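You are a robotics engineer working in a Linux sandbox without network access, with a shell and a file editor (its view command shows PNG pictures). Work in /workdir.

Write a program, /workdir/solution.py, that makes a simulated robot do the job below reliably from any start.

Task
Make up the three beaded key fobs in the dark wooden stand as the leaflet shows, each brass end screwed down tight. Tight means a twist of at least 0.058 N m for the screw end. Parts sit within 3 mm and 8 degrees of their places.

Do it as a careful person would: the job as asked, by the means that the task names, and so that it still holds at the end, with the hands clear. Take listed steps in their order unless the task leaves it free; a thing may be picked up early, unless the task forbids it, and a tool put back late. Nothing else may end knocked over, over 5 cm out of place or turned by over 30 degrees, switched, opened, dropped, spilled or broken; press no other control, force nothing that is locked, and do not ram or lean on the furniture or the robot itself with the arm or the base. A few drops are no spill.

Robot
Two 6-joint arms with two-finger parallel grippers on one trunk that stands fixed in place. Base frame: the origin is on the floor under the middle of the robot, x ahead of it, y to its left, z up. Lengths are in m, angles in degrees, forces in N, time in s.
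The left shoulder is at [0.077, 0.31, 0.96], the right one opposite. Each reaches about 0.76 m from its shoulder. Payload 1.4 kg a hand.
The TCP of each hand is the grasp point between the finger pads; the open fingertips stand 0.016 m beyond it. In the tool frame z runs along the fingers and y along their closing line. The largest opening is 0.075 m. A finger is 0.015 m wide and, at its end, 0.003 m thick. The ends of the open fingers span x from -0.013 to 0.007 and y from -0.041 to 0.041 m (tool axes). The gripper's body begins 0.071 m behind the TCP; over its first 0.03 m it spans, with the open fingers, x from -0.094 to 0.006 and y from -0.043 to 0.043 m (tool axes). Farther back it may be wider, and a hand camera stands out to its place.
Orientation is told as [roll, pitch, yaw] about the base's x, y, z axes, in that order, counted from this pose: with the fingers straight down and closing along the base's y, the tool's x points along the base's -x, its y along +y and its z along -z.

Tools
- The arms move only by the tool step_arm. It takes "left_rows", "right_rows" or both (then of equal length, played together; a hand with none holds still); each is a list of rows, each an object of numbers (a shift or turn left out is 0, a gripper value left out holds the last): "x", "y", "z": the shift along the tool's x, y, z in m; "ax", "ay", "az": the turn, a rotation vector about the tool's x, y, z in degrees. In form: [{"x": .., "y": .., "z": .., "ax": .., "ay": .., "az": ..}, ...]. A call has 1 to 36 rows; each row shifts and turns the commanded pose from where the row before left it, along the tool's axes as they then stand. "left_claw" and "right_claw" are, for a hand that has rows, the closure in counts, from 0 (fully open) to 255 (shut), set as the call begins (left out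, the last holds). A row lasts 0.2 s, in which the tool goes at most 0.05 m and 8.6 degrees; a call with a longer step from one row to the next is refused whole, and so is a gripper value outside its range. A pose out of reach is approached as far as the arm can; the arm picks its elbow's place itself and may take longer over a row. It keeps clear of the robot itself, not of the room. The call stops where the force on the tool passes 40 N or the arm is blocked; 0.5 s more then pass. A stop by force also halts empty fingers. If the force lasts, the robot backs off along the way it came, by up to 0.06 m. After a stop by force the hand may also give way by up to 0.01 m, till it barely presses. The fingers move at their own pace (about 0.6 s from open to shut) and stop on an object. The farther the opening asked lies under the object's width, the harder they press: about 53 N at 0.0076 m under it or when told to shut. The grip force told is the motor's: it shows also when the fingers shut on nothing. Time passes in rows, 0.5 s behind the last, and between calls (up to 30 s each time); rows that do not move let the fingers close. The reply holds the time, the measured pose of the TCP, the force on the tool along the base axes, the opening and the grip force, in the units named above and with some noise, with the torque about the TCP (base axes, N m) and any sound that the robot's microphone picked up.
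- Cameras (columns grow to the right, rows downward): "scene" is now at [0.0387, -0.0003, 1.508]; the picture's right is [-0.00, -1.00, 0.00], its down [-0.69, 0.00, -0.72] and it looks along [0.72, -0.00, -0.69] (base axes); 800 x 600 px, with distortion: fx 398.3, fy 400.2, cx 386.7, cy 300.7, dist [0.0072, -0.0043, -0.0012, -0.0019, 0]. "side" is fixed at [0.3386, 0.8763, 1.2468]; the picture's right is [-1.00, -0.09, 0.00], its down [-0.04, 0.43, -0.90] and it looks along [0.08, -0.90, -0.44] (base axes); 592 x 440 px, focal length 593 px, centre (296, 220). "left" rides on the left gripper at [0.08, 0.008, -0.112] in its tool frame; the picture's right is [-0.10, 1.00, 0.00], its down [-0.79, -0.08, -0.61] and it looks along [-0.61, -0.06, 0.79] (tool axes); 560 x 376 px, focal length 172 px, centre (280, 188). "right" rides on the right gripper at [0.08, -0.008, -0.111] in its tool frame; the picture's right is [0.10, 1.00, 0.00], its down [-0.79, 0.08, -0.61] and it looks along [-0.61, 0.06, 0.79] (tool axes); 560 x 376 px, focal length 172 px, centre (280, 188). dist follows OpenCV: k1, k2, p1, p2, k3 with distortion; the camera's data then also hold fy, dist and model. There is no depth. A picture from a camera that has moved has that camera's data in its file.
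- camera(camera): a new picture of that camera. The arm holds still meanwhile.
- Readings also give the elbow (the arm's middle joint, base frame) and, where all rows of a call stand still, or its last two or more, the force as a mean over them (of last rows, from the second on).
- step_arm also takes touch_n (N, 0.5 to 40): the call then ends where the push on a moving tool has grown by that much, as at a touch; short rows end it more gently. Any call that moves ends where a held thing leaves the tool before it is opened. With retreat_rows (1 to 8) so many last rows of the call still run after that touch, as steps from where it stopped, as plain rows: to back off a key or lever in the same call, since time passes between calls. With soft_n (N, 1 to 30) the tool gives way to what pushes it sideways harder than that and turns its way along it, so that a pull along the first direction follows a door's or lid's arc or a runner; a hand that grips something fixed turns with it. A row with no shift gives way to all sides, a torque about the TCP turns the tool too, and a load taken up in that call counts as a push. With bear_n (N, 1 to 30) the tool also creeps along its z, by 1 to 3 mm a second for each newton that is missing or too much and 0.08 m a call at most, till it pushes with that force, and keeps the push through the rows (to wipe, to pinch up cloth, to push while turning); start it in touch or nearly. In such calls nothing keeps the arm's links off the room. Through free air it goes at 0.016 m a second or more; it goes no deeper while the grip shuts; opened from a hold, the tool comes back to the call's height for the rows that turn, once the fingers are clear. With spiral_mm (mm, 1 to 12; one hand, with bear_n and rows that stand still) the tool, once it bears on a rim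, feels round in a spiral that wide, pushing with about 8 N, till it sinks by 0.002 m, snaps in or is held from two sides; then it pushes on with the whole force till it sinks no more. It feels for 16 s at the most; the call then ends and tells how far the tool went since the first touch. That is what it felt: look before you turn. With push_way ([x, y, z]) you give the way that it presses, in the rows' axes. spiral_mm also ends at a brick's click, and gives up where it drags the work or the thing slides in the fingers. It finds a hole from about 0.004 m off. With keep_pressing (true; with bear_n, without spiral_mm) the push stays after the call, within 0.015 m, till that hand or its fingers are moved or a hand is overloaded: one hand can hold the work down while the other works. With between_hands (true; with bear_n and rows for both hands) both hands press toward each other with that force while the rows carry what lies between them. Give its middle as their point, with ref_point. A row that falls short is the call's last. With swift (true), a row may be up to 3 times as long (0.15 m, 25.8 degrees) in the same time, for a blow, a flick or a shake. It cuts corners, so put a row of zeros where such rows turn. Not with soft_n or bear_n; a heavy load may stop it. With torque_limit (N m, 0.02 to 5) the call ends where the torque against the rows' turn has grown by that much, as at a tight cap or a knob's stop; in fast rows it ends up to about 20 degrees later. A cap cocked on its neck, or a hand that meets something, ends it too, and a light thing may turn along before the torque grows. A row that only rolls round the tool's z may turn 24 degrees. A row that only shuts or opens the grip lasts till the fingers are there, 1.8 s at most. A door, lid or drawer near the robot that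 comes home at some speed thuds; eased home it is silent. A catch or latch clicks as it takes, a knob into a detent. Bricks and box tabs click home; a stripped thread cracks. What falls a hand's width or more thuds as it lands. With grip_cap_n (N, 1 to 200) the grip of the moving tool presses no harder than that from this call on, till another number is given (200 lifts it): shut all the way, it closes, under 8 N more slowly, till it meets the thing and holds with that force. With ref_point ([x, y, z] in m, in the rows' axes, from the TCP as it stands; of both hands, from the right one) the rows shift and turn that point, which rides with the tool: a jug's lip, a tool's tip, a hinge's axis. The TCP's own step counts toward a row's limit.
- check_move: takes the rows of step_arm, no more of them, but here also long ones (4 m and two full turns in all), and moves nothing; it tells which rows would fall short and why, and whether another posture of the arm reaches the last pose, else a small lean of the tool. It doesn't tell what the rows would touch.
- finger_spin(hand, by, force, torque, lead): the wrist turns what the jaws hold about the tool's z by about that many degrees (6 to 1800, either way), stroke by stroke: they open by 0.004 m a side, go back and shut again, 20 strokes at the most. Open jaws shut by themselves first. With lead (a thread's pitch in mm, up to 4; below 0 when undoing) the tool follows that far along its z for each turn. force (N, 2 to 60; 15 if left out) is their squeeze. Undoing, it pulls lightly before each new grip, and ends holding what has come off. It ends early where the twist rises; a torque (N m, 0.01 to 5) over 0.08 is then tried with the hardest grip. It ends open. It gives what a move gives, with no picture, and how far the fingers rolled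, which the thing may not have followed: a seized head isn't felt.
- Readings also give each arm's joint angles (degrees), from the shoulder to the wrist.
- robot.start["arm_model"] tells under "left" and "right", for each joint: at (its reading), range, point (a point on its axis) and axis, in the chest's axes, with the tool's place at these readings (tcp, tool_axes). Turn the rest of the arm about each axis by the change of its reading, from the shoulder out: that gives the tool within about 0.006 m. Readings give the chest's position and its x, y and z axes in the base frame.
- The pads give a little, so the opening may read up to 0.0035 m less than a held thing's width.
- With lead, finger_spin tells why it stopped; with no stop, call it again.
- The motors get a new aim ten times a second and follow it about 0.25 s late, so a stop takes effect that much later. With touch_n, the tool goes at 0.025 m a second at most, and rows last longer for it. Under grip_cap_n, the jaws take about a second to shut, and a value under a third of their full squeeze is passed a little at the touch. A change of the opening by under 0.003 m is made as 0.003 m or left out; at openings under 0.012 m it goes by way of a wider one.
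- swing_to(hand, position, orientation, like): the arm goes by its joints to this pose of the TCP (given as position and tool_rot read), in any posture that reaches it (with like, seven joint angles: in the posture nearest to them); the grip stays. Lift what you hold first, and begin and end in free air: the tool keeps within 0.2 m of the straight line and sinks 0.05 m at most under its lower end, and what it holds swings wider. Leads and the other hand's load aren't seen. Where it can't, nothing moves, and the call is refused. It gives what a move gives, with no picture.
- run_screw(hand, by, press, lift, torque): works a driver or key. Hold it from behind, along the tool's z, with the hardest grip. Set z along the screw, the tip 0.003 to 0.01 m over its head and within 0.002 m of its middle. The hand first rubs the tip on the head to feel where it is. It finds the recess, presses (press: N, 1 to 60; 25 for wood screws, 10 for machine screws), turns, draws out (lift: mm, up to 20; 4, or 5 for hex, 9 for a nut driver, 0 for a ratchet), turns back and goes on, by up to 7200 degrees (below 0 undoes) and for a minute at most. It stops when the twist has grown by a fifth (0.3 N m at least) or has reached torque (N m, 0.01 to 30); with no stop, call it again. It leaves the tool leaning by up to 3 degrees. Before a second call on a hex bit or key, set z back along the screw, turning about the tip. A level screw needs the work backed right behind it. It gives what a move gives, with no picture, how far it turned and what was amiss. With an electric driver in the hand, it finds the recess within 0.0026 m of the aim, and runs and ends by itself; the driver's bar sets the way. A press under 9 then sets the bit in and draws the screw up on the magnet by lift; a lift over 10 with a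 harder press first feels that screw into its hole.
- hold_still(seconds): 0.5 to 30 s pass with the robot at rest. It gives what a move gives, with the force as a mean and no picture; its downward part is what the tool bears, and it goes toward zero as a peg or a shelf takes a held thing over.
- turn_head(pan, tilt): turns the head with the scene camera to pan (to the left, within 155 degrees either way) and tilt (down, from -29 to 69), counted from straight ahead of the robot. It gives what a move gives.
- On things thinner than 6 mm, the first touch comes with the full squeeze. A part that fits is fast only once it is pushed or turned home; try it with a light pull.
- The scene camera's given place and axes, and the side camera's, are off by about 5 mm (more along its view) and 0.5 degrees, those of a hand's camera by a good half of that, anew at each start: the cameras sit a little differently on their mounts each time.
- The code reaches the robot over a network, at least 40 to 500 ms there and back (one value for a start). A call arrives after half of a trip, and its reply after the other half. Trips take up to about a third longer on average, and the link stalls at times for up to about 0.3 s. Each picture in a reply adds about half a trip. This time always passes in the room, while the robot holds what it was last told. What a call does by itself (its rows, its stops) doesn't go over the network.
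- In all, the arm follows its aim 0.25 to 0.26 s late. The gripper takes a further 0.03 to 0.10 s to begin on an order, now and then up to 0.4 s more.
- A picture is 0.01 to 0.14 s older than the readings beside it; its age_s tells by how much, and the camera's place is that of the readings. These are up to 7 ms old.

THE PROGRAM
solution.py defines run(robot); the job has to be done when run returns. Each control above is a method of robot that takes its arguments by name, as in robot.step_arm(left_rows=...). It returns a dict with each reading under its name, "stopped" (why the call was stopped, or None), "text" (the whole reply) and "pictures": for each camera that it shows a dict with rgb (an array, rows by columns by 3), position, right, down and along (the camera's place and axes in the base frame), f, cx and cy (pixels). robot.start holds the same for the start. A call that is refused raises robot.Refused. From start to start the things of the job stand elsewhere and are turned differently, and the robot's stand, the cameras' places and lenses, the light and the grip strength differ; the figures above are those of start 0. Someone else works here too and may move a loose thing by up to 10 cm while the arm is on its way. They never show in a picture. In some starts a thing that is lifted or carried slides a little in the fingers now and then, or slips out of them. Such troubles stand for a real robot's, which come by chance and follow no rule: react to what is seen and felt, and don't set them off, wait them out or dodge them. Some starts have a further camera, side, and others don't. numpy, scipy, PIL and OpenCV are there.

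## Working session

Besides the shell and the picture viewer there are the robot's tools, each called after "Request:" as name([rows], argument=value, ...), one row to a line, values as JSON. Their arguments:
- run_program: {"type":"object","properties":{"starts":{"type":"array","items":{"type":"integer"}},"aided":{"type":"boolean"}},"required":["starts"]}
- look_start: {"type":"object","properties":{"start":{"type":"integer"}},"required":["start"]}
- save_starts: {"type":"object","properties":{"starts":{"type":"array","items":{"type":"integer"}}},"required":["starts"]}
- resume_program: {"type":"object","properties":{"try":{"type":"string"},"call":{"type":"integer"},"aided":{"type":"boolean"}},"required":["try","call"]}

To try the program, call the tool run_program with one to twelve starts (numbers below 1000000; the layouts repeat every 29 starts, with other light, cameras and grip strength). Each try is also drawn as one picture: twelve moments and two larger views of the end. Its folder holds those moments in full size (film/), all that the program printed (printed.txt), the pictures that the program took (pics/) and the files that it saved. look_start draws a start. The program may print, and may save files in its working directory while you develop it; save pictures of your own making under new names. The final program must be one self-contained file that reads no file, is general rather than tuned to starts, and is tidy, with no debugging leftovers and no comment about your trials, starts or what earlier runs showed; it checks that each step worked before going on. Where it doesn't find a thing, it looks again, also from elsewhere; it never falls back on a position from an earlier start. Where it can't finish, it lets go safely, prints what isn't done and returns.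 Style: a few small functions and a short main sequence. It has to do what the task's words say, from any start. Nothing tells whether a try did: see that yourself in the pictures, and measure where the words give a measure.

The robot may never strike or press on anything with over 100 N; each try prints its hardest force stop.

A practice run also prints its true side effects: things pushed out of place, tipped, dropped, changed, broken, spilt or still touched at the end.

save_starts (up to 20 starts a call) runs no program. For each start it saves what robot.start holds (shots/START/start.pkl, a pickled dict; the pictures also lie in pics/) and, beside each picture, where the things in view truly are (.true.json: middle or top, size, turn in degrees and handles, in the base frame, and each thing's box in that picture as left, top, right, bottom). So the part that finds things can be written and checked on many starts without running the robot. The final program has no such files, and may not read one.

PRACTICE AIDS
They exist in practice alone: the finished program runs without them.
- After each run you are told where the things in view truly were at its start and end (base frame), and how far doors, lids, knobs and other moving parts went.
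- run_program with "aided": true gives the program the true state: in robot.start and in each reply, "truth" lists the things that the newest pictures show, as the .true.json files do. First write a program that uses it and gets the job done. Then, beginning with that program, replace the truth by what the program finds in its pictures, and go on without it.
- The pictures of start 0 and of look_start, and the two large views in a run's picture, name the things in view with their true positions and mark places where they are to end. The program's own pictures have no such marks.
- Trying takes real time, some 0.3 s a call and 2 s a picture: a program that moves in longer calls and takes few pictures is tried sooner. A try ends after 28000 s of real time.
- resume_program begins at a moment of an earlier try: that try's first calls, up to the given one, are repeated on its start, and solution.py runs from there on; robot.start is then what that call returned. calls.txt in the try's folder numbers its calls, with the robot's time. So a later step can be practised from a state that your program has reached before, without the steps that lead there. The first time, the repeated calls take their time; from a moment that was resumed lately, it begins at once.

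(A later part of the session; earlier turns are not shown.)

```bash
cd /workdir; wc -l src/*.py dev/*.py; cat src/a_geometry.py src/d_arm.py
```

```text
   103 src/a_geometry.py
   145 src/b_pictures.py
   121 src/c_parts.py
   238 src/d_arm.py
   168 src/e_bench.py
   300 src/f_steps.py
    41 src/z_main.py
    33 dev/base0.py
     5 dev/build.py
    46 dev/cal2.py
    26 dev/cal3.py
    27 dev/cal4.py
     6 dev/cal5.py
    30 dev/cal6.py
    25 dev/cal7.py
   316 dev/core.py
    44 dev/dbg.py
    57 dev/debug.py
    25 dev/e1.py
    19 dev/e10.py
    39 dev/e11.py
    23 dev/e2.py
    10 dev/e3.py
    16 dev/e4.py
    16 dev/e5.py
    19 dev/e6.py
    17 dev/e7.py
    29 dev/e8.py
    17 dev/e9.py
    47 dev/fitkin.py
    21 dev/geo.py
   117 dev/grid.py
    71 dev/grid2.py
    89 dev/kin.py
    30 dev/lab.py
    15 dev/rect.py
    33 dev/replay.py
    28 dev/see0.py
    19 dev/show.py
    22 dev/sil.py
  2453 total
"""Makes up three beaded key fobs: bars into the stand, beads layer by layer, brass ends screwed tight."""
import collections
import copy
import itertools

import cv2
import numpy as np
from scipy import ndimage as ndi
from scipy.spatial.transform import Rotation

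EX, EY, EZ = np.eye(3)

JOINT_RANGE = np.radians([[-148, 173], [-88, 118], [2, 175], [-88, 88], [2, 178], [-118, 118]])
JOINT_PLAY = np.radians([0.11, 0, 0, 0, 0.04, 0.04])
# Spread of an arm's errors: base turn and shift, camera shift and turn, joint offsets, gains and play.
ERROR_SPREAD = np.r_[[0.02] * 3, [0.02] * 3, [0.003] * 3, [0.006] * 3, [0.03] * 6, [0.006] * 6, [0.5] * 6]
FINGERTIP = np.array([0.0073, 0, 0.0116])
GRIP_POINT = np.array([0.0042, 0, 0.0146])
# Balls (x, y, z, radius; tool axes) round the camera, its bracket, the body and the half-open fingers.
HAND = np.array([[.087, 0, -.121, .022], [.05, 0, -.125, .02], [-.008, .03, -.085, .016], [-.008, -.03, -.085, .016],
                 [0, .021, .008, .004], [0, -.021, .008, .004], [-.002, .025, -.012, .008], [-.002, -.025, -.012, .008]])
OPEN, AJAR, SHUT = 125, 160, 255
BEARING_LAG = 0.011

MAT_Z, TRAY_Z, HOLDER_TOP, STAND_TOP = 0.741, 0.7445, 0.7615, 0.7664
MAT_PITCH = np.array([0.02593, 0.02533])
MAT_HALF = np.array([0.24, 0.40])
SURVEY_STEP = 0.0015
STAND_DOT = np.array([-0.018, 0.1105])
SLOT_Y = (0.075, 0.0, -0.075)
HOLDER_SIZE = np.array([0.058, 0.170])
BAR_SOCKETS = [(0.009, y) for y in (0.05, 0.0, -0.05)]
END_SOCKETS = [(-0.014, y) for y in (0.028, -0.022, -0.072)]
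TAB, COLLAR = 0.018, 0.004
TRAVEL_Z = 0.875


class Trouble(Exception):
    """A step did not work out."""


def check(holds, complaint):
    if not holds:
        raise Trouble(complaint)


# ---------------------------------------------------------------- geometry

def turn(vector):
    return cv2.Rodrigues(np.asarray(vector, float))[0]


def turn_of(matrix):
    return Rotation.from_matrix(matrix).as_rotvec()


def tool_axes(roll, pitch, yaw):
    return Rotation.from_euler('xyz', [roll, pitch, yaw], degrees=True).as_matrix() * [-1, 1, -1]


def aim(heading, tilt):
    """Tool axes with the fingers leaning out by tilt toward heading and closing level."""
    return turn(EZ * np.radians(heading)) @ turn(-EY * np.radians(tilt)) * [-1, 1, -1]


def heading_of(rot):
    return np.degrees(np.arctan2(-rot[0, 1], rot[1, 1]))


def shoulder(side):
    return np.array([0.06, 0.3 * side, 0.96])


def forward(side, q):
    """TCP, tool axes, and a point on and the axis of each joint."""
    points = np.array([[0, 0, 0], [.02, 0, 0], [.02, 0, .264], [-.04, 0, .509], [-.04, 0, .583], [-.04, 0, .583]])
    axes = np.array([-side * EZ, EY, EY, EY, -side * EX, EY])
    rot, shift = np.eye(3), shoulder(side)
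    for j in range(6):
        step = turn(axes[j] * q[j])
        point, points[j], axes[j] = points[j].copy(), rot @ points[j] + shift, rot @ axes[j]
        shift, rot = shift + rot @ (point - step @ point), rot @ step
    return rot @ [0.004, -side * 0.1663, 0.583] + shift, rot @ np.array([EX, side * EZ, -side * EY]).T, points, axes


def inverse(side, p, rot):
    """Joint angles for a tool pose, or None out of reach."""
    wrist = p - 0.1663 * rot[:, 2] - 0.044 * rot[:, 0] - shoulder(side)
    azimuth = np.arctan2(wrist[1], wrist[0])
    m = turn(-EZ * azimuth) @ rot @ np.array([EX, side * EZ, -side * EY])
    pitch = np.arctan2(-side * m[0, 1], -side * m[2, 1]) % (2 * np.pi)
    x, z = np.hypot(*wrist[:2]) - 0.02 - 0.074 * np.sin(pitch), wrist[2] - 0.074 * np.cos(pitch)
    upper, lower, crank = 0.264, np.hypot(0.06, 0.245), np.arctan2(0.06, 0.245)
    cosine = (x * x + z * z - upper ** 2 - lower ** 2) / (2 * upper * lower)
    if abs(cosine) > 1:
        return None
    bend = np.arccos(cosine)
    lift = np.arctan2(x, z) - np.arctan2(lower * np.sin(bend), upper + lower * np.cos(bend))
    q = np.array([-side * azimuth, lift, bend + crank, pitch - lift - bend - crank,
                  np.arccos(np.clip(m[1, 1], -1, 1)), np.arctan2(-side * m[1, 0], side * m[1, 2])])
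    return q if np.all((q > JOINT_RANGE[:, 0]) & (q < JOINT_RANGE[:, 1])) else None


# ---------------------------------------------------------------- arms

class Arm:
    """One arm, with the difference between its readings and its true pose learnt from the mat's grid."""

    def __init__(self, bench, name):
        self.bench, self.robot, self.name, self.side = bench, bench.robot, name, 1 if name == 'left' else -1
        self.errors, self.doubt, self.sights = np.zeros(len(ERROR_SPREAD)), np.diag(ERROR_SPREAD ** 2), []
        self.play, self.q, self.drift = np.zeros(6), None, None
        self.tcp_shift, self.strain, self.held = np.zeros(3), np.zeros(3), None
        start = self.robot.start
        view, rot = View(start['pictures'][name]), tool_axes(*start[name + '_tool_rot'])
        self.mount = rot.T @ (view.at - start[name + '_position']), rot.T @ view.rot
        self.read(start)

    def read(self, reply):
        self.reply = reply
        self.gap, self.force = reply[self.name + '_finger_gap'], np.array(reply[self.name + '_force'])
        self.set_told(np.array(reply[self.name + '_position']), tool_axes(*reply[self.name + '_tool_rot']))

    def set_told(self, p, rot):
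        q = inverse(self.side, p, rot)
        if q is None:
            q = np.radians(np.delete(self.reply[self.name + '_joint angles'], 2))
        self.play = self.play if self.q is None else self.play_at(q)
        self.q, self.told = q, (p, rot)
        self.p, self.rot = self.true_pose(q, self.play)

    def play_at(self, q):
        return np.clip(self.play + self.q - q, -JOINT_PLAY, JOINT_PLAY)

    def model(self, q, play):
        """Tool pose, camera pose, and how the camera pose changes with the errors."""
        e, base = self.errors, shoulder(self.side)
        terms = np.hstack([np.eye(6), np.diag(q - np.radians([0, 40, 80, 30, 90, 0])), np.diag(play)])
        p, rot, points, axes = forward(self.side, q + play + terms @ e[12:])
        at, look = p + rot @ (self.mount[0] + e[6:9]), rot @ self.mount[1] @ turn(e[9:12])
        slope = np.block([[np.eye(3), np.zeros((3, 6)), look, axes.T @ terms],
                          [np.cross(np.eye(3), at - base).T, np.eye(3), rot, np.zeros((3, 3)),
                           np.cross(axes, at - points).T @ terms]])
        lean, foot = turn(e[:3]), base + e[3:6]
        return lean @ (p + rot @ self.tcp_shift - base) + foot, lean @ rot, lean @ (at - base) + foot, lean @ look, slope

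    def true_pose(self, q, play):
        p, rot = self.model(q, play)[:2]
        if self.drift is not None:
            place, spin, shift = self.drift
            fade = np.exp(-(np.linalg.norm(p - place) / 0.06) ** 2)
            p, rot = p + fade * shift, turn(fade * spin) @ rot
        return p, rot

    def refit(self):
        info, pull = np.diag(ERROR_SPREAD ** -2), -self.errors / ERROR_SPREAD ** 2
        for q, play, rot, at, weight in self.sights[:10] + self.sights[10:][-50:]:
            _, _, model_at, model_rot, slope = self.model(q, play)
            miss = np.r_[turn_of(rot @ model_rot.T), at - model_at]
            trust = 1 / (1 + miss @ weight @ miss / 40) if len(self.sights) > 8 else 1
            info, pull = info + trust * slope.T @ weight @ slope, pull + trust * slope.T @ weight @ miss
        self.doubt = np.linalg.inv(info)
        self.errors = self.errors + self.doubt @ pull

    def learn(self, view, fit):
        """Takes a pose from the grid into the model, unless it is unlikely, and corrects the view by it."""
        noise, slope = np.diag(np.r_[[0.0012] * 3, [0.0004] * 3] ** 2), self.model(self.q, self.play)[4]
        miss = np.r_[turn_of(fit.rot @ view.rot.T), fit.at - view.at]
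        odds = miss @ np.linalg.solve(slope @ self.doubt @ slope.T + fit.spread + 2 * noise, miss)
        self.last_fit = fit.share, odds, np.r_[np.degrees(miss[:3]), miss[3:] * 1000]  # DEBUG
        if fit.share < (0.4 if len(self.sights) > 4 else 0.6) or odds > 40:
            return False
        self.sights.append((self.q, self.play, fit.rot, fit.at, np.linalg.inv(fit.spread + noise)))
        for _ in range(1 if len(self.sights) > 8 else 4):
            self.refit()
        p, _, at, rot, _ = self.model(self.q, self.play)
        fix = noise @ np.linalg.solve(fit.spread + noise, np.r_[turn_of(fit.rot @ rot.T), fit.at - at])
        self.drift = p, fix[:3], fix[3:] + np.cross(fix[:3], p - at)
        view.at, view.rot = at + fix[3:], turn(fix[:3]) @ rot
        return True

    def look(self):
        """A picture of the hand's camera, with its true pose."""
        reply = self.robot.camera(camera=self.name)
        view = View(reply['pictures'][self.name])
        rot = view.rot @ self.mount[1].T
        self.set_told(view.at - rot @ self.mount[0], rot)
        view.at, view.rot = self.model(self.q, self.play)[2:4]
        self.drift, fit = None, fit_mat(view, self.bench.origin)
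        if len(self.sights) < 6:
            fit = max(fit, fit_mat(seek_mat(view, self.bench.origin), self.bench.origin), key=lambda f: f.share)
        if self.sights or self.bench.anchor(fit):
            self.learn(view, fit)
        self.p, self.rot = view.tool = self.true_pose(self.q, self.play)
        record(self, view, reply)  # DEBUG
        return view

    def measure_fingers(self, views):
        """Puts the TCP where the open fingers show in the pictures."""
        view, (p, rot) = views[-1], views[-1].tool
        rays = view.rays(find_fingertips(views, view.pixel(p + (FINGERTIP + np.outer([1, -1], EY) * 0.0385) @ rot.T)))
        rays = rays @ view.rot.T @ rot
        rays = rays / rays[:, 2:]
        middle = rot.T @ (view.at - p) + rays.mean(0) * 0.0775 / np.linalg.norm(rays[0] - rays[1])
        if np.abs(middle - FINGERTIP).max() < 0.005:
            self.tcp_shift = middle - FINGERTIP
        note('fingers', self.name, (middle - FINGERTIP) * 1000)  # DEBUG

    def rough_joints(self, p, rot):
        base, lean = shoulder(self.side), turn(self.errors[:3])
        q = inverse(self.side, lean.T @ (p - base - self.errors[3:6]) + base, lean.T @ rot)
        return None if q is None else q - self.errors[12:18]

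    def joints_for(self, p, rot):
        """The readings at which the tool truly has this pose, or None out of reach."""
        q = self.rough_joints(p, rot)
        if q is None:
            return None
        for _ in range(3):
            got_p, got_rot = self.true_pose(q, self.play_at(q))
            tcp, _, points, axes = forward(self.side, q)
            slope, miss = np.vstack([axes.T, np.cross(axes, tcp - points).T]), np.r_[turn_of(rot @ got_rot.T), p - got_p]
            q = q + np.linalg.solve(slope.T @ slope + 1e-6 * np.eye(6), slope.T @ miss)
        return q if np.all((q > JOINT_RANGE[:, 0]) & (q < JOINT_RANGE[:, 1])) else None

    def rows_through(self, path):
        rows, last, (p, rot) = [], self.q, self.told
        for q in path:
            end_p, end_rot = forward(self.side, q)[:2]
            count = int(max(np.linalg.norm(end_p - p) / 0.035, np.linalg.norm(turn_of(end_rot @ rot.T)) / 0.125,
                            np.abs(q - last).max() / 0.15)) + 1
            for share in np.arange(1, count + 1) / count:
                next_p, next_rot = forward(self.side, last + (q - last) * share)[:2]
                step = np.r_[rot.T @ (next_p - p), np.degrees(turn_of(rot.T @ next_rot))]
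                rows.append(dict(zip(('x', 'y', 'z', 'ax', 'ay', 'az'), step.tolist())))
                p, rot = next_p, next_rot
            last = q
        return rows

    def send(self, path, claw=None, wait=0, **options):
        """Sets the claw, waits some rows and goes through a list of joint readings; tells whether it got through."""
        rows = [{'x': 0.0}] * wait + self.rows_through(path)
        if claw is not None:
            options[self.name + '_claw'] = claw
        for first in range(0, len(rows), 36):
            self.read(self.robot.step_arm(**{self.name + '_rows': rows[first:first + 36]}, **options))
            if self.reply['stopped']:
                note('STOPPED', self.reply['stopped'])  # DEBUG
                return False
        return True

    def move(self, p, rot=None, step=0.03, **options):
        """Goes straight to a true pose. What it falls short by adds up in strain."""
        rot = self.rot if rot is None else rot
        spin = turn_of(rot @ self.rot.T)
        count = int(max(np.linalg.norm(p - self.p) / step, np.linalg.norm(spin) / 0.11)) + 1
        path = [self.joints_for(self.p + (p - self.p) * share, turn(spin * share) @ self.rot)
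                for share in np.arange(1, count + 1) / count]
        check(path[-1] is not None, 'a place is out of reach')
        check(self.send([q for q in path if q is not None], **options), 'the arm was stopped')
        self.strain = self.strain + p - self.p

    def place_of(self, point):
        return self.p + self.rot @ point

    def bring(self, point, goal, rot, **options):
        """Takes a point that rides with the tool to a goal."""
        self.move(goal - rot @ point, rot, **options)

    def creep(self, point, goal, rot, step=0.0016, free_above=0.0):
        """Lowers a point to a goal in short steps, steering while it is free; False if it comes to bear first."""
        while self.place_of(point)[2] > goal[2] + step / 2:
            if self.strain[2] < -BEARING_LAG:
                return False
            here = self.place_of(point)
            if here[2] > free_above:
                self.bring(point, here + (goal - here) * [0.8, 0.8, 0] - step * EZ, rot)
            else:
                self.move(self.p - step * EZ)
            trace(self, point, goal)  # DEBUG
        return True

    def lower(self, point, goal, rot, run_up=0.012, **options):
        """Comes down to just over a goal and creeps the rest of the way."""
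        self.bring(point, goal + run_up * EZ, rot, step=0.008)
        self.strain = np.zeros(3)
        return self.creep(point, goal, rot, **options)

    def ease(self):
        """Takes back most of the push."""
        self.move(self.p - self.strain * [0.5, 0.5, 0.7])

    def grip(self, force):
        check(self.send([], SHUT, wait=6, grip_cap_n=force), 'the arm was stopped')

    def let_go(self):
        self.send([], AJAR, wait=3)
        self.held = None

    def rise(self, point=GRIP_POINT):
        """Lifts a point that rides with the tool to the height for travel."""
        lack = TRAVEL_Z + 0.004 - self.place_of(point)[2]
        if lack > 0.008:
            self.move(self.p + lack * EZ, step=0.012)

    def travel(self, point, goal, rot, **options):
        """Carries a point over everything to above a goal, keeping in front of the leaflet."""
        self.rise(point)
        here, front = self.place_of(point), self.bench.stand[0]
        if here[0] > front + 0.02 and abs(here[1] - goal[1]) > 0.03:
            self.bring(point, np.r_[front - 0.01, here[1], TRAVEL_Z], self.rot)
        self.bring(point, np.r_[goal[:2], TRAVEL_Z], rot, **options)

    def park(self):
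        """Goes back beside the trunk, out of the scene camera's way."""
        beside = 0.0 if self.bench.stand is None else self.bench.stand[1] * self.side
        home = np.array([0.22, self.side * max(0.3, beside + (0.40 if self.side > 0 else 0.33)), 0.95])
        if np.linalg.norm(home - self.p) > 0.03:
            self.rise()
            self.move(home, aim(0, 0))

    def calibrate(self):
        """Looks at the mat from several postures to learn the arm's errors."""
        far, views = min(self.bench.stand[0] - 0.06, 0.54), []
        for x, y, z, swing, tilt in ((.44, .14, .92, 0, 18), (.45, .12, .9, 15, 25), (.48, .16, .91, -20, 35),
                                     (far, .08, .91, 0, 45), (.44, 0, .9, -20, 20), (far - .02, -.03, .9, 15, 42),
                                     (.48, .24, .89, 15, 25), (.42, .1, .89, -10, 10)):
            p = np.array([x, y * self.side, z])
            rot = aim(self.bearing(p) + swing * self.side, tilt)
            if self.joints_for(p, rot) is not None:
                self.move(p, rot, claw=0)
                views.append(self.look())
        check(len(self.sights) > 4, "the mat's grid does not show")
        if not self.tcp_shift.any():
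            self.measure_fingers(views)

    def bearing(self, p):
        away = p - shoulder(self.side)
        return np.degrees(np.arctan2(away[1], away[0]))
```

```bash
cd /workdir; cat src/e_bench.py src/f_steps.py src/z_main.py
```

```text
# ---------------------------------------------------------------- the bench

class Bench:
    """The robot and what it knows of the table."""

    def __init__(self, robot):
        self.robot, self.origin, self.stand = robot, np.zeros(2), None
        self.arms = [Arm(self, 'right'), Arm(self, 'left')]
        self.scene, self.holder, self.blobs = None, None, []
        self.slots, self.stacks = [], [[], [], []]
        self.sockets = {'bar': list(BAR_SOCKETS), 'end': list(END_SOCKETS)}

    def look_over(self, pan=-3, tilt=56):
        for arm in self.arms:
            arm.park()
        self.robot.turn_head(pan=pan, tilt=tilt)
        self.scene = View(self.robot.camera(camera='scene')['pictures']['scene'])

    def settle_in(self):
        """Finds the stand and ties both arms to it."""
        for pan, tilt in ((-3, 56), (-15, 48), (10, 48)):
            if self.stand is None:
                self.look_over(pan, tilt)
                self.stand = find_stand(self.scene, (0.58, -0.05), (0.2, 0.25))
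        check(self.stand is not None, 'the stand is not to be seen')
        self.slots = [np.r_[self.stand + (0, y), STAND_TOP] for y in SLOT_Y]
        for arm in self.arms:
            if not arm.tcp_shift.any():
                arm.calibrate()
                arm.park()

    def anchor(self, fit):
        """Picks, of the grid's like squares, the one that puts the stand where the scene camera saw it."""
        seen = find_stand(fit, self.stand, (0.05, 0.05)) if fit.share > 0.6 else None
        if seen is None:
            return False
        shift = self.stand - seen
        if any(arm.sights for arm in self.arms):
            shift = np.round(shift / MAT_PITCH) * MAT_PITCH
        else:
            self.origin = self.origin + shift
        fit.at = fit.at + np.r_[shift, 0]
        return True

    def survey(self):
        """Finds the loose things anew."""
        self.look_over()
        self.holder = find_holder(self.scene, self.stand)
        self.blobs = find_blobs(self.scene, self.stand)
        record_scene(self)  # DEBUG

    def on_holder(self, place, z):
        check(self.holder is not None, 'the holder is not to be seen')
        middle, yaw = self.holder
        return np.r_[middle, z] + turn(EZ * np.radians(yaw)) @ np.r_[place, 0]

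    def tip(self, fob):
        return self.slots[fob] + (BAR.height - TAB) * EZ

    def seat(self, fob, level):
        """Where the foot of the bead with that number belongs; the bar counts as the first part."""
        return self.slots[fob] + (COLLAR + sum(shape.height for shape in self.stacks[fob][1:level])) * EZ

    def beads(self):
        """Colour, foot and doubt of each blob that may be a loose bead."""
        for blob in self.blobs:
            (colour, miss), away = colour_name(blob.colour), blob.xy - self.stand
            bare, behind = blob.ground[0] < 0.14, away[0] > -0.035 and abs(away[1]) < 0.15
            if bare and not behind and miss < 3.5 and blob.strength > (1.8 if colour == 'white' else 3):
                on_tray = blob.ground[2] + 2 * (blob.ground[0] - blob.ground[1]) > 0.4
                yield colour, np.r_[blob.xy, TRAY_Z if on_tray else MAT_Z + 0.0005], blob

    def columns(self, spare):
        """Upright cylinders (x, y, radius, top) round all that stands about, but for what stands at spare."""
        wide = [(*self.stand + (0, y), 0.034, STAND_TOP) for y in np.linspace(-0.11, 0.11, 9)]
        thin = [(*foot[:2], 0.0105, foot[2] + BARREL.height) for _, foot, _ in self.beads()]
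        thin += [(*self.tip(fob)[:2], 0.011, self.tip(fob)[2] + 0.012) for fob in range(3) if self.stacks[fob]]
        if self.holder is not None:
            wide += [(*self.on_holder((0, y), 0)[:2], 0.032, HOLDER_TOP) for y in np.linspace(-0.06, 0.06, 5)]
            thin += [(*self.on_holder(at, 0)[:2], 0.004, HOLDER_TOP + BAR.height - TAB) for at in self.sockets['bar']]
            thin += [(*self.on_holder(at, 0)[:2], 0.009, HOLDER_TOP + END.height) for at in self.sockets['end']]
        return np.array(wide + [column for column in thin if np.linalg.norm(column[:2] - spare[:2]) > 0.012])

    def free_spots(self):
        """Places on the bare mat in front of the stand."""
        log, points = self.scene.from_above(MAT_Z, self.stand - (0.12, 0), (0.12, 0.3), 0.005)
        tints = tint(log) - mat_tint(self.scene, self.stand)
        bare = np.pad((np.abs(tints[..., 2]) < 0.3) & (np.abs(tints[..., :2]).max(2) < 0.09), 1)
        room = ndi.distance_transform_edt(bare)[1:-1, 1:-1] * 0.005
        return points[::4, ::4][room[::4, ::4] > 0.032] + 0.0005 * EZ


# ---------------------------------------------------------------- planning

TILTS, HEADINGS = np.arange(22, 53, 3.0), np.arange(-72, 73, 6.0)
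Plan = collections.namedtuple('Plan', 'cost arm source first second hold')


def stretch_cost(arm, point, rot):
    """How near the arm is to the end of its reach with its grip at a point."""
    q = arm.rough_joints(point - rot @ GRIP_POINT, rot)
    if q is None or min((q - JOINT_RANGE[:, 0]).min(), (JOINT_RANGE[:, 1] - q).min()) < 0.07 or q[2] < 0.56:
        return np.inf
    return (max(0.95 - q[2], 0) / 0.18) ** 2


def pose_cost(arm, point, heading, tilt, columns, top):
    """How awkward it is to come down on a point this way."""
    rot = aim(heading, tilt)
    cost = stretch_cost(arm, point, rot)
    if cost == np.inf:
        return cost
    balls = point + (HAND[:, :3] - GRIP_POINT) @ rot.T
    across = np.linalg.norm(balls[:, None, :2] - columns[:, :2], axis=2) - columns[:, 2]
    room = np.hypot(across.clip(0), (balls[:, 2:] - columns[:, 3]).clip(0)).min(1) - HAND[:, 3]
    room[0] = min(room[0], balls[0, 2] - HAND[0, 3] - TRAY_Z - 0.006)
    if room.min() < 0.002:
        return np.inf
    return (max(cost, stretch_cost(arm, np.r_[point[:2], top], rot)) + (((0.012 - room).clip(0) / 0.004) ** 2).sum()
            + ((heading - arm.bearing(point)) / 22) ** 2 + ((tilt - 32) / 18) ** 2)


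def pose_costs(bench, arm, foot, hold, yaw=0.0):
    columns, point = bench.columns(foot), foot + hold * EZ
    return np.array([[pose_cost(arm, point, heading + yaw, tilt, columns, TRAVEL_Z + hold) for heading in HEADINGS]
                     for tilt in TILTS])


def plan_carry(bench, arm, source, target, hold, yaw=None):
    """The tool axes to take a part with and to set it down with; with yaw, the part must turn back by that much."""
    first, second = pose_costs(bench, arm, source, hold, yaw or 0.0), pose_costs(bench, arm, target, hold)
    total = first[:, :, None] + second[:, None, :]
    if yaw is not None:
        total = np.where(np.eye(len(HEADINGS)), total, np.inf)
    tilt, start, end = np.unravel_index(total.argmin(), total.shape)
    return Plan(total.min(), arm, source, aim(HEADINGS[start] + (yaw or 0.0), TILTS[tilt]),
                aim(HEADINGS[end], TILTS[tilt]), hold)


def cheapest(plans):
    plan = min(plans, key=lambda plan: plan.cost, default=None)
    return plan if plan and plan.cost < np.inf else None


def plan_relay(bench, source, target, hold):
    """A plan to a free spot from which the other arm can go on, and that spot."""
    first, second = sorted(bench.arms, key=lambda arm: np.linalg.norm(source - shoulder(arm.side)))
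    spots = sorted(bench.free_spots(), key=lambda spot: max(np.linalg.norm(spot - shoulder(side)) for side in (1, -1)))
    options = []
    for spot in spots[:24:2]:
        plan = plan_carry(bench, first, source, spot, hold)
        options.append((plan.cost + plan_carry(bench, second, spot, target, hold).cost, plan, spot))
    return min(options, key=lambda option: option[0], default=(np.inf, None, None))


def plan_strokes(bench, arm, point):
    """The tilt and the two headings of the widest easy turn about a point."""
    columns, best = bench.columns(point), (0, None)
    for tilt in range(34, 59, 4):
        easy = [heading for heading in range(-66, 67, 3)
                if pose_cost(arm, point, heading, tilt, columns, point[2]) - ((heading - arm.bearing(point)) / 22) ** 2 < 6]
        runs = np.split(easy, np.nonzero(np.diff(easy) > 3)[0] + 1)
        run = max(runs, key=len)
        if len(run) > best[0]:
            best = len(run), (tilt, run[-1], run[0])
    return best


# ---------------------------------------------------------------- taking and setting down

def sight(bench, plan, shape, colour):
    """Comes in over a part and finds its foot with the hand's camera."""
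    arm, foot, views = plan.arm, plan.source, []
    aside = min((way * 0.06 * plan.first[:, 1] for way in (1, -1)), key=lambda shift: stretch_cost(
        arm, foot + shift + 0.1 * EZ, plan.first) + 10 * max(foot[0] + shift[0] - bench.stand[0], 0) + abs(foot[1] + shift[1]))
    aside = aside if shape is BAR else np.zeros(3)
    arm.travel(GRIP_POINT, foot + aside, plan.first, claw=OPEN)
    for offset, reach in ((aside + 0.08 * EZ, 0.02), (0.055 * EZ if shape is BAR else 0.04 * EZ, 0.007)):
        arm.bring(GRIP_POINT, foot + offset + plan.hold * EZ, plan.first, step=0.015)
        views.append(arm.look())
        foot, score = locate(views, shape.pieces, foot, reach)
        report('sight', arm, views[-1], shape, foot, score, foot - plan.source)  # DEBUG
        check(score > (0.42 if colour == 'white' else 0.5), f'no {shape.name} is where it was seen')
    if shape in (BARREL, DISC):
        other = DISC if shape is BARREL else BARREL
        seen = side_colour(views[0], shape, foot, bench.stand)
        note('colour', colour, shape.name, seen, colour_name(seen), locate(views, other.pieces, foot, 0.004)[1] / score)  # DEBUG
        check(score > locate(views, other.pieces, foot, 0.004)[1], f'that bead is no {shape.name}')
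    return foot


def take(bench, plan, shape, colour=None):
    """Picks up a standing part and notes where its foot is in the hand."""
    arm, foot = plan.arm, sight(bench, plan, shape, colour)
    check(arm.lower(GRIP_POINT, foot + plan.hold * EZ, plan.first), 'the fingers met something')
    arm.grip(60 if shape is BAR else 20)
    check(abs(arm.gap - shape.gap) < 0.002, f'the fingers did not close on the {shape.name}')
    arm.look()
    gripped = arm.p, arm.rot
    arm.held = arm.rot.T @ (foot - arm.p) * [1, 0, 1]
    note('held', arm.held * 1000, 'aside', (arm.rot.T @ (foot - arm.p))[1] * 1000, 'gap', arm.gap)  # DEBUG
    if shape is BAR:
        arm.move(arm.p + 0.036 * EZ, step=0.008)
        view = arm.look()
        socket, score = locate([view], slot_outline(bench.holder[1]), np.r_[foot[:2], HOLDER_TOP], 0.005)
        report('socket', arm, view, shape, socket, score, socket - foot)  # DEBUG
        if score > 0.75:
            arm.held = gripped[1].T @ (np.r_[socket[:2], foot[2]] - gripped[0]) * [1, 0, 1]


def feel_held(arm, shape):
    """Looks at the held part and follows it if it has slid; returns the picture."""
    check(abs(arm.gap - shape.gap) < 0.003, f'the {shape.name} slipped out of the fingers')
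    view, foot = arm.look(), arm.place_of(arm.held)
    seen, score = locate([view], BAR_HEAD if shape is BAR else shape.pieces, foot, 0.006, (arm.rot[:, 1], EZ))
    report('in hand', arm, view, shape, foot, score, np.array([0, (seen - foot) @ arm.rot[:, 1], (seen - foot)[2]]))  # DEBUG
    return view


def put_down(arm, shape, spot, rot):
    """Stands the held part on a level place."""
    arm.travel(arm.held, spot, rot)
    arm.bring(arm.held, spot + 0.04 * EZ, rot, step=0.015)
    feel_held(arm, shape)
    arm.lower(arm.held, spot, rot)
    arm.let_go()


def come_over(arm, shape, goal, rot):
    """Carries the held part to just over a goal, and returns two pictures taken on the way down."""
    arm.travel(arm.held, goal, rot)
    views = []
    for rise in (0.028, 0.012):
        arm.bring(arm.held, goal + rise * EZ, rot, step=0.012)
        views.append(feel_held(arm, shape))
    return views


def sweep(arm, way, reach):
    """Slides the bearing hand to either side of where it is, till it sinks."""
    start = arm.p
    for goal in (0.5 * reach, -0.5 * reach, reach, -reach):
        push = np.sign(goal) * way
        while (arm.p - start) @ push < abs(goal) and arm.strain @ push < 0.012:
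            arm.move(arm.p + 0.0018 * push, step=0.001)
            trace(arm, arm.held, None)  # DEBUG
            if arm.p[2] < start[2] - 0.0018:
                arm.move(arm.p - arm.strain * [0.8, 0.8, 0])
                return True
    return False


def confirm(bench, arm, shape, foot, rot):
    """Draws the hand back and sees that a part stands in its place."""
    for rise in (0.05, 0.08):
        arm.bring(GRIP_POINT, np.r_[foot[:2], max(foot[2] + rise, arm.place_of(GRIP_POINT)[2] + 0.03)], rot, step=0.012)
        view = arm.look()
        seen, score = locate([view], shape.pieces[:1] if shape is not BAR else shape.pieces, foot, 0.005, (arm.rot[:, 1], EZ))
        report('confirm', arm, view, shape, foot, score, np.array([0, (seen - foot) @ arm.rot[:, 1], (seen - foot)[2]]))  # DEBUG
        if score > 0.4 and np.linalg.norm(seen - foot) < 0.003:
            return True
    return False


# ---------------------------------------------------------------- bars

def push_into_slot(arm, slot, rot):
    """Lowers the held bar till its collar is nearly on the stand, rocking it where it catches."""
    goal = slot - (TAB - 0.002) * EZ
    home = arm.lower(arm.held, goal, rot, run_up=TAB + 0.006, step=0.0013, free_above=slot[2] - 0.0015)
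    for _ in range(4):
        depth = slot[2] - arm.place_of(arm.held)[2]
        note('depth', depth * 1000, home)  # DEBUG
        if home or depth > TAB - 0.005:
            return True
        if not (sweep(arm, EX, 0.004) if depth < 0.0025 else sweep(arm, EY, 0.0015)):
            return False
        arm.strain[2] = max(arm.strain[2], -BEARING_LAG / 2)
        home = arm.creep(arm.held, goal, rot, free_above=np.inf)
    return False


def set_bar(bench, fob):
    """Moves a bar from the holder into a slot of the stand."""
    bench.survey()
    seat = bench.slots[fob] - TAB * EZ
    feet = [bench.on_holder(socket, TRAY_Z) for socket in bench.sockets['bar']]
    plans = [plan_carry(bench, arm, foot, seat, hold, bench.holder[1])
             for arm in bench.arms for foot in feet for hold in (0.05, 0.072)]
    plan = cheapest(plan._replace(cost=plan.cost + 60 * plan.hold) for plan in plans)
    check(plan, 'no arm can bring a bar to its slot')
    show(plan)  # DEBUG
    arm = plan.arm
    take(bench, plan, BAR)
    del bench.sockets['bar'][[foot is plan.source for foot in feet].index(True)]
    for shift in (0, 0, 0.003, -0.003):
        views = come_over(arm, BAR, bench.slots[fob], plan.second)
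        slot, score = locate(views, slot_outline(0), bench.slots[fob], 0.005)
        report('slot', arm, views[-1], BAR, slot, score, slot - bench.slots[fob])  # DEBUG
        check(score > 0.7, 'the slot does not show')
        bench.slots[fob] = slot
        if push_into_slot(arm, slot + shift * EX, plan.second):
            break
    else:
        raise Trouble('the bar does not go into its slot')
    arm.ease()
    arm.let_go()
    bench.stacks[fob] = [BAR]
    confirm(bench, arm, BAR, bench.slots[fob] - TAB * EZ, plan.second)


# ---------------------------------------------------------------- beads

def plan_bead(bench, colour, shape, seat, refused):
    """A plan for the likeliest such bead, and the spot to leave it on if the other arm has to go on with it."""
    found = [(foot, blob) for name, foot, blob in bench.beads()
             if name == colour and all(np.linalg.norm(foot - place) > 0.015 for place in refused)]
    check(found, f'no {colour} {shape.name} bead is to be seen')
    if colour in ('white', 'yellow'):
        found = [(max if shape is DISC else min)(found, key=lambda item: item[1].colour[2] - item[1].ground[2])]
    plan = cheapest(plan_carry(bench, arm, foot, seat, shape.hold) for arm in bench.arms for foot, _ in found)
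    if plan and plan.cost < 14:
        return plan, None
    cost, relay, spot = plan_relay(bench, found[0][0], seat, shape.hold)
    if plan and plan.cost < cost + 6:
        return plan, None
    check(cost < np.inf, f'no arm can bring the {colour} bead to its bar')
    return relay, spot


def thread(bench, arm, shape, fob, rot):
    """Lowers the held bead over the tip of a bar."""
    tip, ahead = bench.tip(fob), np.cross(rot[:, 1], EZ)
    for shift in (0, 0.0025, -0.0025, 0, 0.0045, -0.0045):
        views = come_over(arm, shape, tip, rot)
        seen, score = locate(views, BAR.pieces[1:], tip - BAR.height * EZ, 0.004, (ahead, rot[:, 1]))  # DEBUG
        report('rod', arm, views[-1], BAR, tip, score, np.array([ahead, rot[:, 1], EZ]) @ (seen + BAR.height * EZ - tip))  # DEBUG
        goal = tip + shift * ahead - 0.008 * EZ
        if arm.lower(arm.held, goal, rot, run_up=0.016, free_above=tip[2] - 0.003):
            return
        note('blocked at', (arm.place_of(arm.held) - tip) * 1000)  # DEBUG
    raise Trouble('the bead does not go over the tip')


def add_bead(bench, fob, colour, shape, refused):
    """Finds a bead and threads it onto a bar, by way of the mat where one arm cannot do it."""
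    seat = bench.seat(fob, len(bench.stacks[fob]))
    while True:
        bench.survey()
        plan, spot = plan_bead(bench, colour, shape, seat + 0.004 * EZ, refused)
        show(plan, spot)  # DEBUG
        arm = plan.arm
        try:
            take(bench, plan, shape, colour)
        except Trouble as trouble:
            if 'bead is no' in str(trouble):
                refused.append(plan.source)
            raise
        if spot is None:
            break
        put_down(arm, shape, spot, plan.second)
    thread(bench, arm, shape, fob, plan.second)
    arm.bring(arm.held, (seat + arm.place_of(arm.held)) / 2, plan.second, step=0.004)
    arm.bring(arm.held, seat + 0.005 * EZ, plan.second, step=0.004)
    note('release', (arm.place_of(arm.held) - seat) * 1000, arm.gap)  # DEBUG
    arm.let_go()
    bench.stacks[fob].append(shape)
    confirm(bench, arm, shape, seat, plan.second)


# ---------------------------------------------------------------- brass ends

def arc(arm, point, centre, tilt, start, end):
    """Joint readings that turn the hand from one heading to another, with a point of it kept at a centre."""
    headings = np.linspace(start, end, int(abs(end - start) / 6) + 2)[1:]
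    path = [arm.joints_for(centre - aim(heading, tilt) @ point, aim(heading, tilt)) for heading in headings]
    check(all(q is not None for q in path), 'a turn is out of reach')
    return path


def tilt_of(rot):
    return np.degrees(np.arccos(-rot[2, 2]))


def start_thread(bench, arm, fob, rot):
    """Sets the held end on the tip and turns it till a light pull lifts the bar."""
    tip, ahead, tilt = bench.tip(fob), np.cross(rot[:, 1], EZ), tilt_of(rot)
    columns, first = bench.columns(tip), heading_of(rot)
    easy = lambda heading: pose_cost(arm, tip + END.hold * EZ, heading, tilt, columns, TRAVEL_Z) < np.inf
    last = first = round(first)
    while first - last < 45 and easy(first + 3):
        first += 3
    while first - last < 90 and easy(last - 3):
        last -= 3
    rot, top = aim(first, tilt), bench.stacks[fob][-1]
    note('first stroke', first, last, tilt)  # DEBUG
    for shift in (0, 0.002, -0.002, 0, 0.0035, -0.0035):
        come_over(arm, END, tip, rot)
        arm.lower(arm.held, tip + shift * ahead - 0.008 * EZ, rot, run_up=0.016, free_above=tip[2] - 0.001)
        centre = arm.place_of(arm.held)
        note('set on', (centre - tip) * 1000, arm.strain * 1000)  # DEBUG
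        arm.send(arc(arm, arm.held, np.r_[tip[:2] + shift * ahead[:2], centre[2]], tilt, first, last))
        note('turned', (arm.place_of(arm.held) - tip) * 1000)  # DEBUG
        while arm.place_of(arm.held)[2] < centre[2] + 0.005:
            arm.move(arm.p + 0.004 * EZ)
        view, foot = arm.look(), bench.seat(fob, len(bench.stacks[fob]) - 1)
        lifted = arm.place_of(arm.held)[2] - centre[2]
        seen, score = locate([view], top.pieces[:1], foot + lifted / 2 * EZ, 0.007, (arm.rot[:, 1], EZ))
        report('pull', arm, view, top, foot, score, np.array([lifted, 0, (seen - foot)[2]]))  # DEBUG
        if seen[2] - foot[2] > lifted / 2:
            arm.strain = np.zeros(3)
            arm.creep(arm.held, centre, rot, step=0.003, free_above=np.inf)
            return
    raise Trouble('the brass end does not catch the thread')


def stroke(arm, centre, tilt, start, end, **options):
    """Takes the end afresh and turns it clockwise; returns by how many degrees."""
    rot = aim(start, tilt)
    arm.send(arc(arm, GRIP_POINT, centre, tilt, heading_of(arm.rot), start), AJAR, wait=2)
    for _ in range(5):
        if np.abs(arm.place_of(GRIP_POINT) - centre).max() > 0.0013:
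            arm.bring(GRIP_POINT, centre, rot)
    here = arm.place_of(GRIP_POINT)
    arm.send(arc(arm, GRIP_POINT, np.r_[centre[:2], here[2]], tilt, start, end), SHUT, wait=5, grip_cap_n=30, **options)
    note('stroke', (here - centre) * 1000, (arm.place_of(GRIP_POINT) - centre) * 1000, 'gap', arm.gap, 'by', start - heading_of(arm.rot), arm.reply[arm.name + '_torque'])  # DEBUG
    check(abs(arm.gap - END.gap) < 0.002, 'the brass end is not between the fingers')
    return start - heading_of(arm.rot)


def tighten(bench, fob):
    """Turns an end that has caught its thread, stroke by stroke, till it stops and the fingers slip on it."""
    centre = bench.tip(fob) + (END.hold - 0.002) * EZ
    (_, strokes), arm = max(((plan_strokes(bench, arm, centre), arm) for arm in bench.arms), key=lambda item: item[0][0])
    check(strokes, 'no arm can turn the brass end')
    tilt, start, end = strokes
    note('strokes', arm.name, strokes)  # DEBUG
    for other in bench.arms:
        if other is not arm:
            other.park()
    rot = aim((start + end) / 2, tilt)
    arm.travel(GRIP_POINT, centre, rot, claw=AJAR)
    arm.bring(GRIP_POINT, centre + 0.02 * EZ, rot, step=0.012)
    arm.look()
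    arm.bring(GRIP_POINT, centre, rot, step=0.005)
    total, stops = 0.0, 0
    while stops < 2 and total < 3200:
        turned = stroke(arm, centre - min(total / 2100, 1) * 0.0045 * EZ, tilt, start, end, torque_limit=0.08)
        total, stops = total + max(turned, 10), stops + 1 if arm.reply['stopped'] and turned < 30 or arm.reply['stopped'] and not stops else 0
    note('total', total, stops)  # DEBUG
    stroke(arm, centre - 0.0045 * EZ, tilt, (start + end) / 2 + 15, (start + end) / 2 - 15)
    arm.let_go()
    confirm(bench, arm, END, bench.tip(fob) - 0.0065 * EZ, arm.rot)


def add_end(bench, fob):
    """Takes a brass end from the holder and starts it on a bar."""
    bench.survey()
    feet = [bench.on_holder(socket, HOLDER_TOP) for socket in bench.sockets['end']]
    plan = cheapest(plan_carry(bench, arm, foot, bench.tip(fob), END.hold) for arm in bench.arms for foot in feet)
    check(plan, 'no arm can bring a brass end to its bar')
    show(plan)  # DEBUG
    take(bench, plan, END)
    del bench.sockets['end'][[foot is plan.source for foot in feet].index(True)]
    start_thread(bench, plan.arm, fob, plan.second)
    plan.arm.let_go()


# ---------------------------------------------------------------- the job

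FOBS = ([('black', DISC), ('orange', BARREL), ('white', DISC), ('orange', BARREL), ('black', DISC)],
        [('blue', BARREL), ('white', BARREL), ('red', BARREL), ('blue', BARREL)],
        [('green', BARREL), ('yellow', BARREL), ('brown', BARREL), ('green', BARREL)])


def attempt(bench, what, step, *arguments):
    """Does a step, starting it over when it goes wrong."""
    for _ in range(5):
        note('=====', what, 't', bench.arms[0].reply['time_s'], bench.arms[1].reply['time_s'])  # DEBUG
        store(bench, what)  # DEBUG
        try:
            return step(bench, *arguments)
        except Trouble as trouble:
            print(f'{what}: {trouble}')
            note('TROUBLE', what, trouble)  # DEBUG
            for arm in bench.arms:
                if arm.held is not None and arm.gap > 0.001:
                    raise
                arm.let_go()
    raise Trouble(f'{what} is not done')


def run(robot):
    bench = Bench(robot)
    try:
        attempt(bench, 'finding the stand', Bench.settle_in)
        for fob in range(3):
            attempt(bench, f'bar {fob + 1}', set_bar, fob)
        for level in range(5):
            for fob, beads in enumerate(FOBS):
                if level < len(beads):
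                    attempt(bench, f'bead {level + 1} of fob {fob + 1}', add_bead, fob, *beads[level], [])
        for fob in range(3):
            attempt(bench, f'brass end {fob + 1}', add_end, fob)
            attempt(bench, f'tightening brass end {fob + 1}', tighten, fob)
    except Trouble as trouble:
        print('The fobs are not finished:', trouble)
    for arm in bench.arms:
        arm.park()
```

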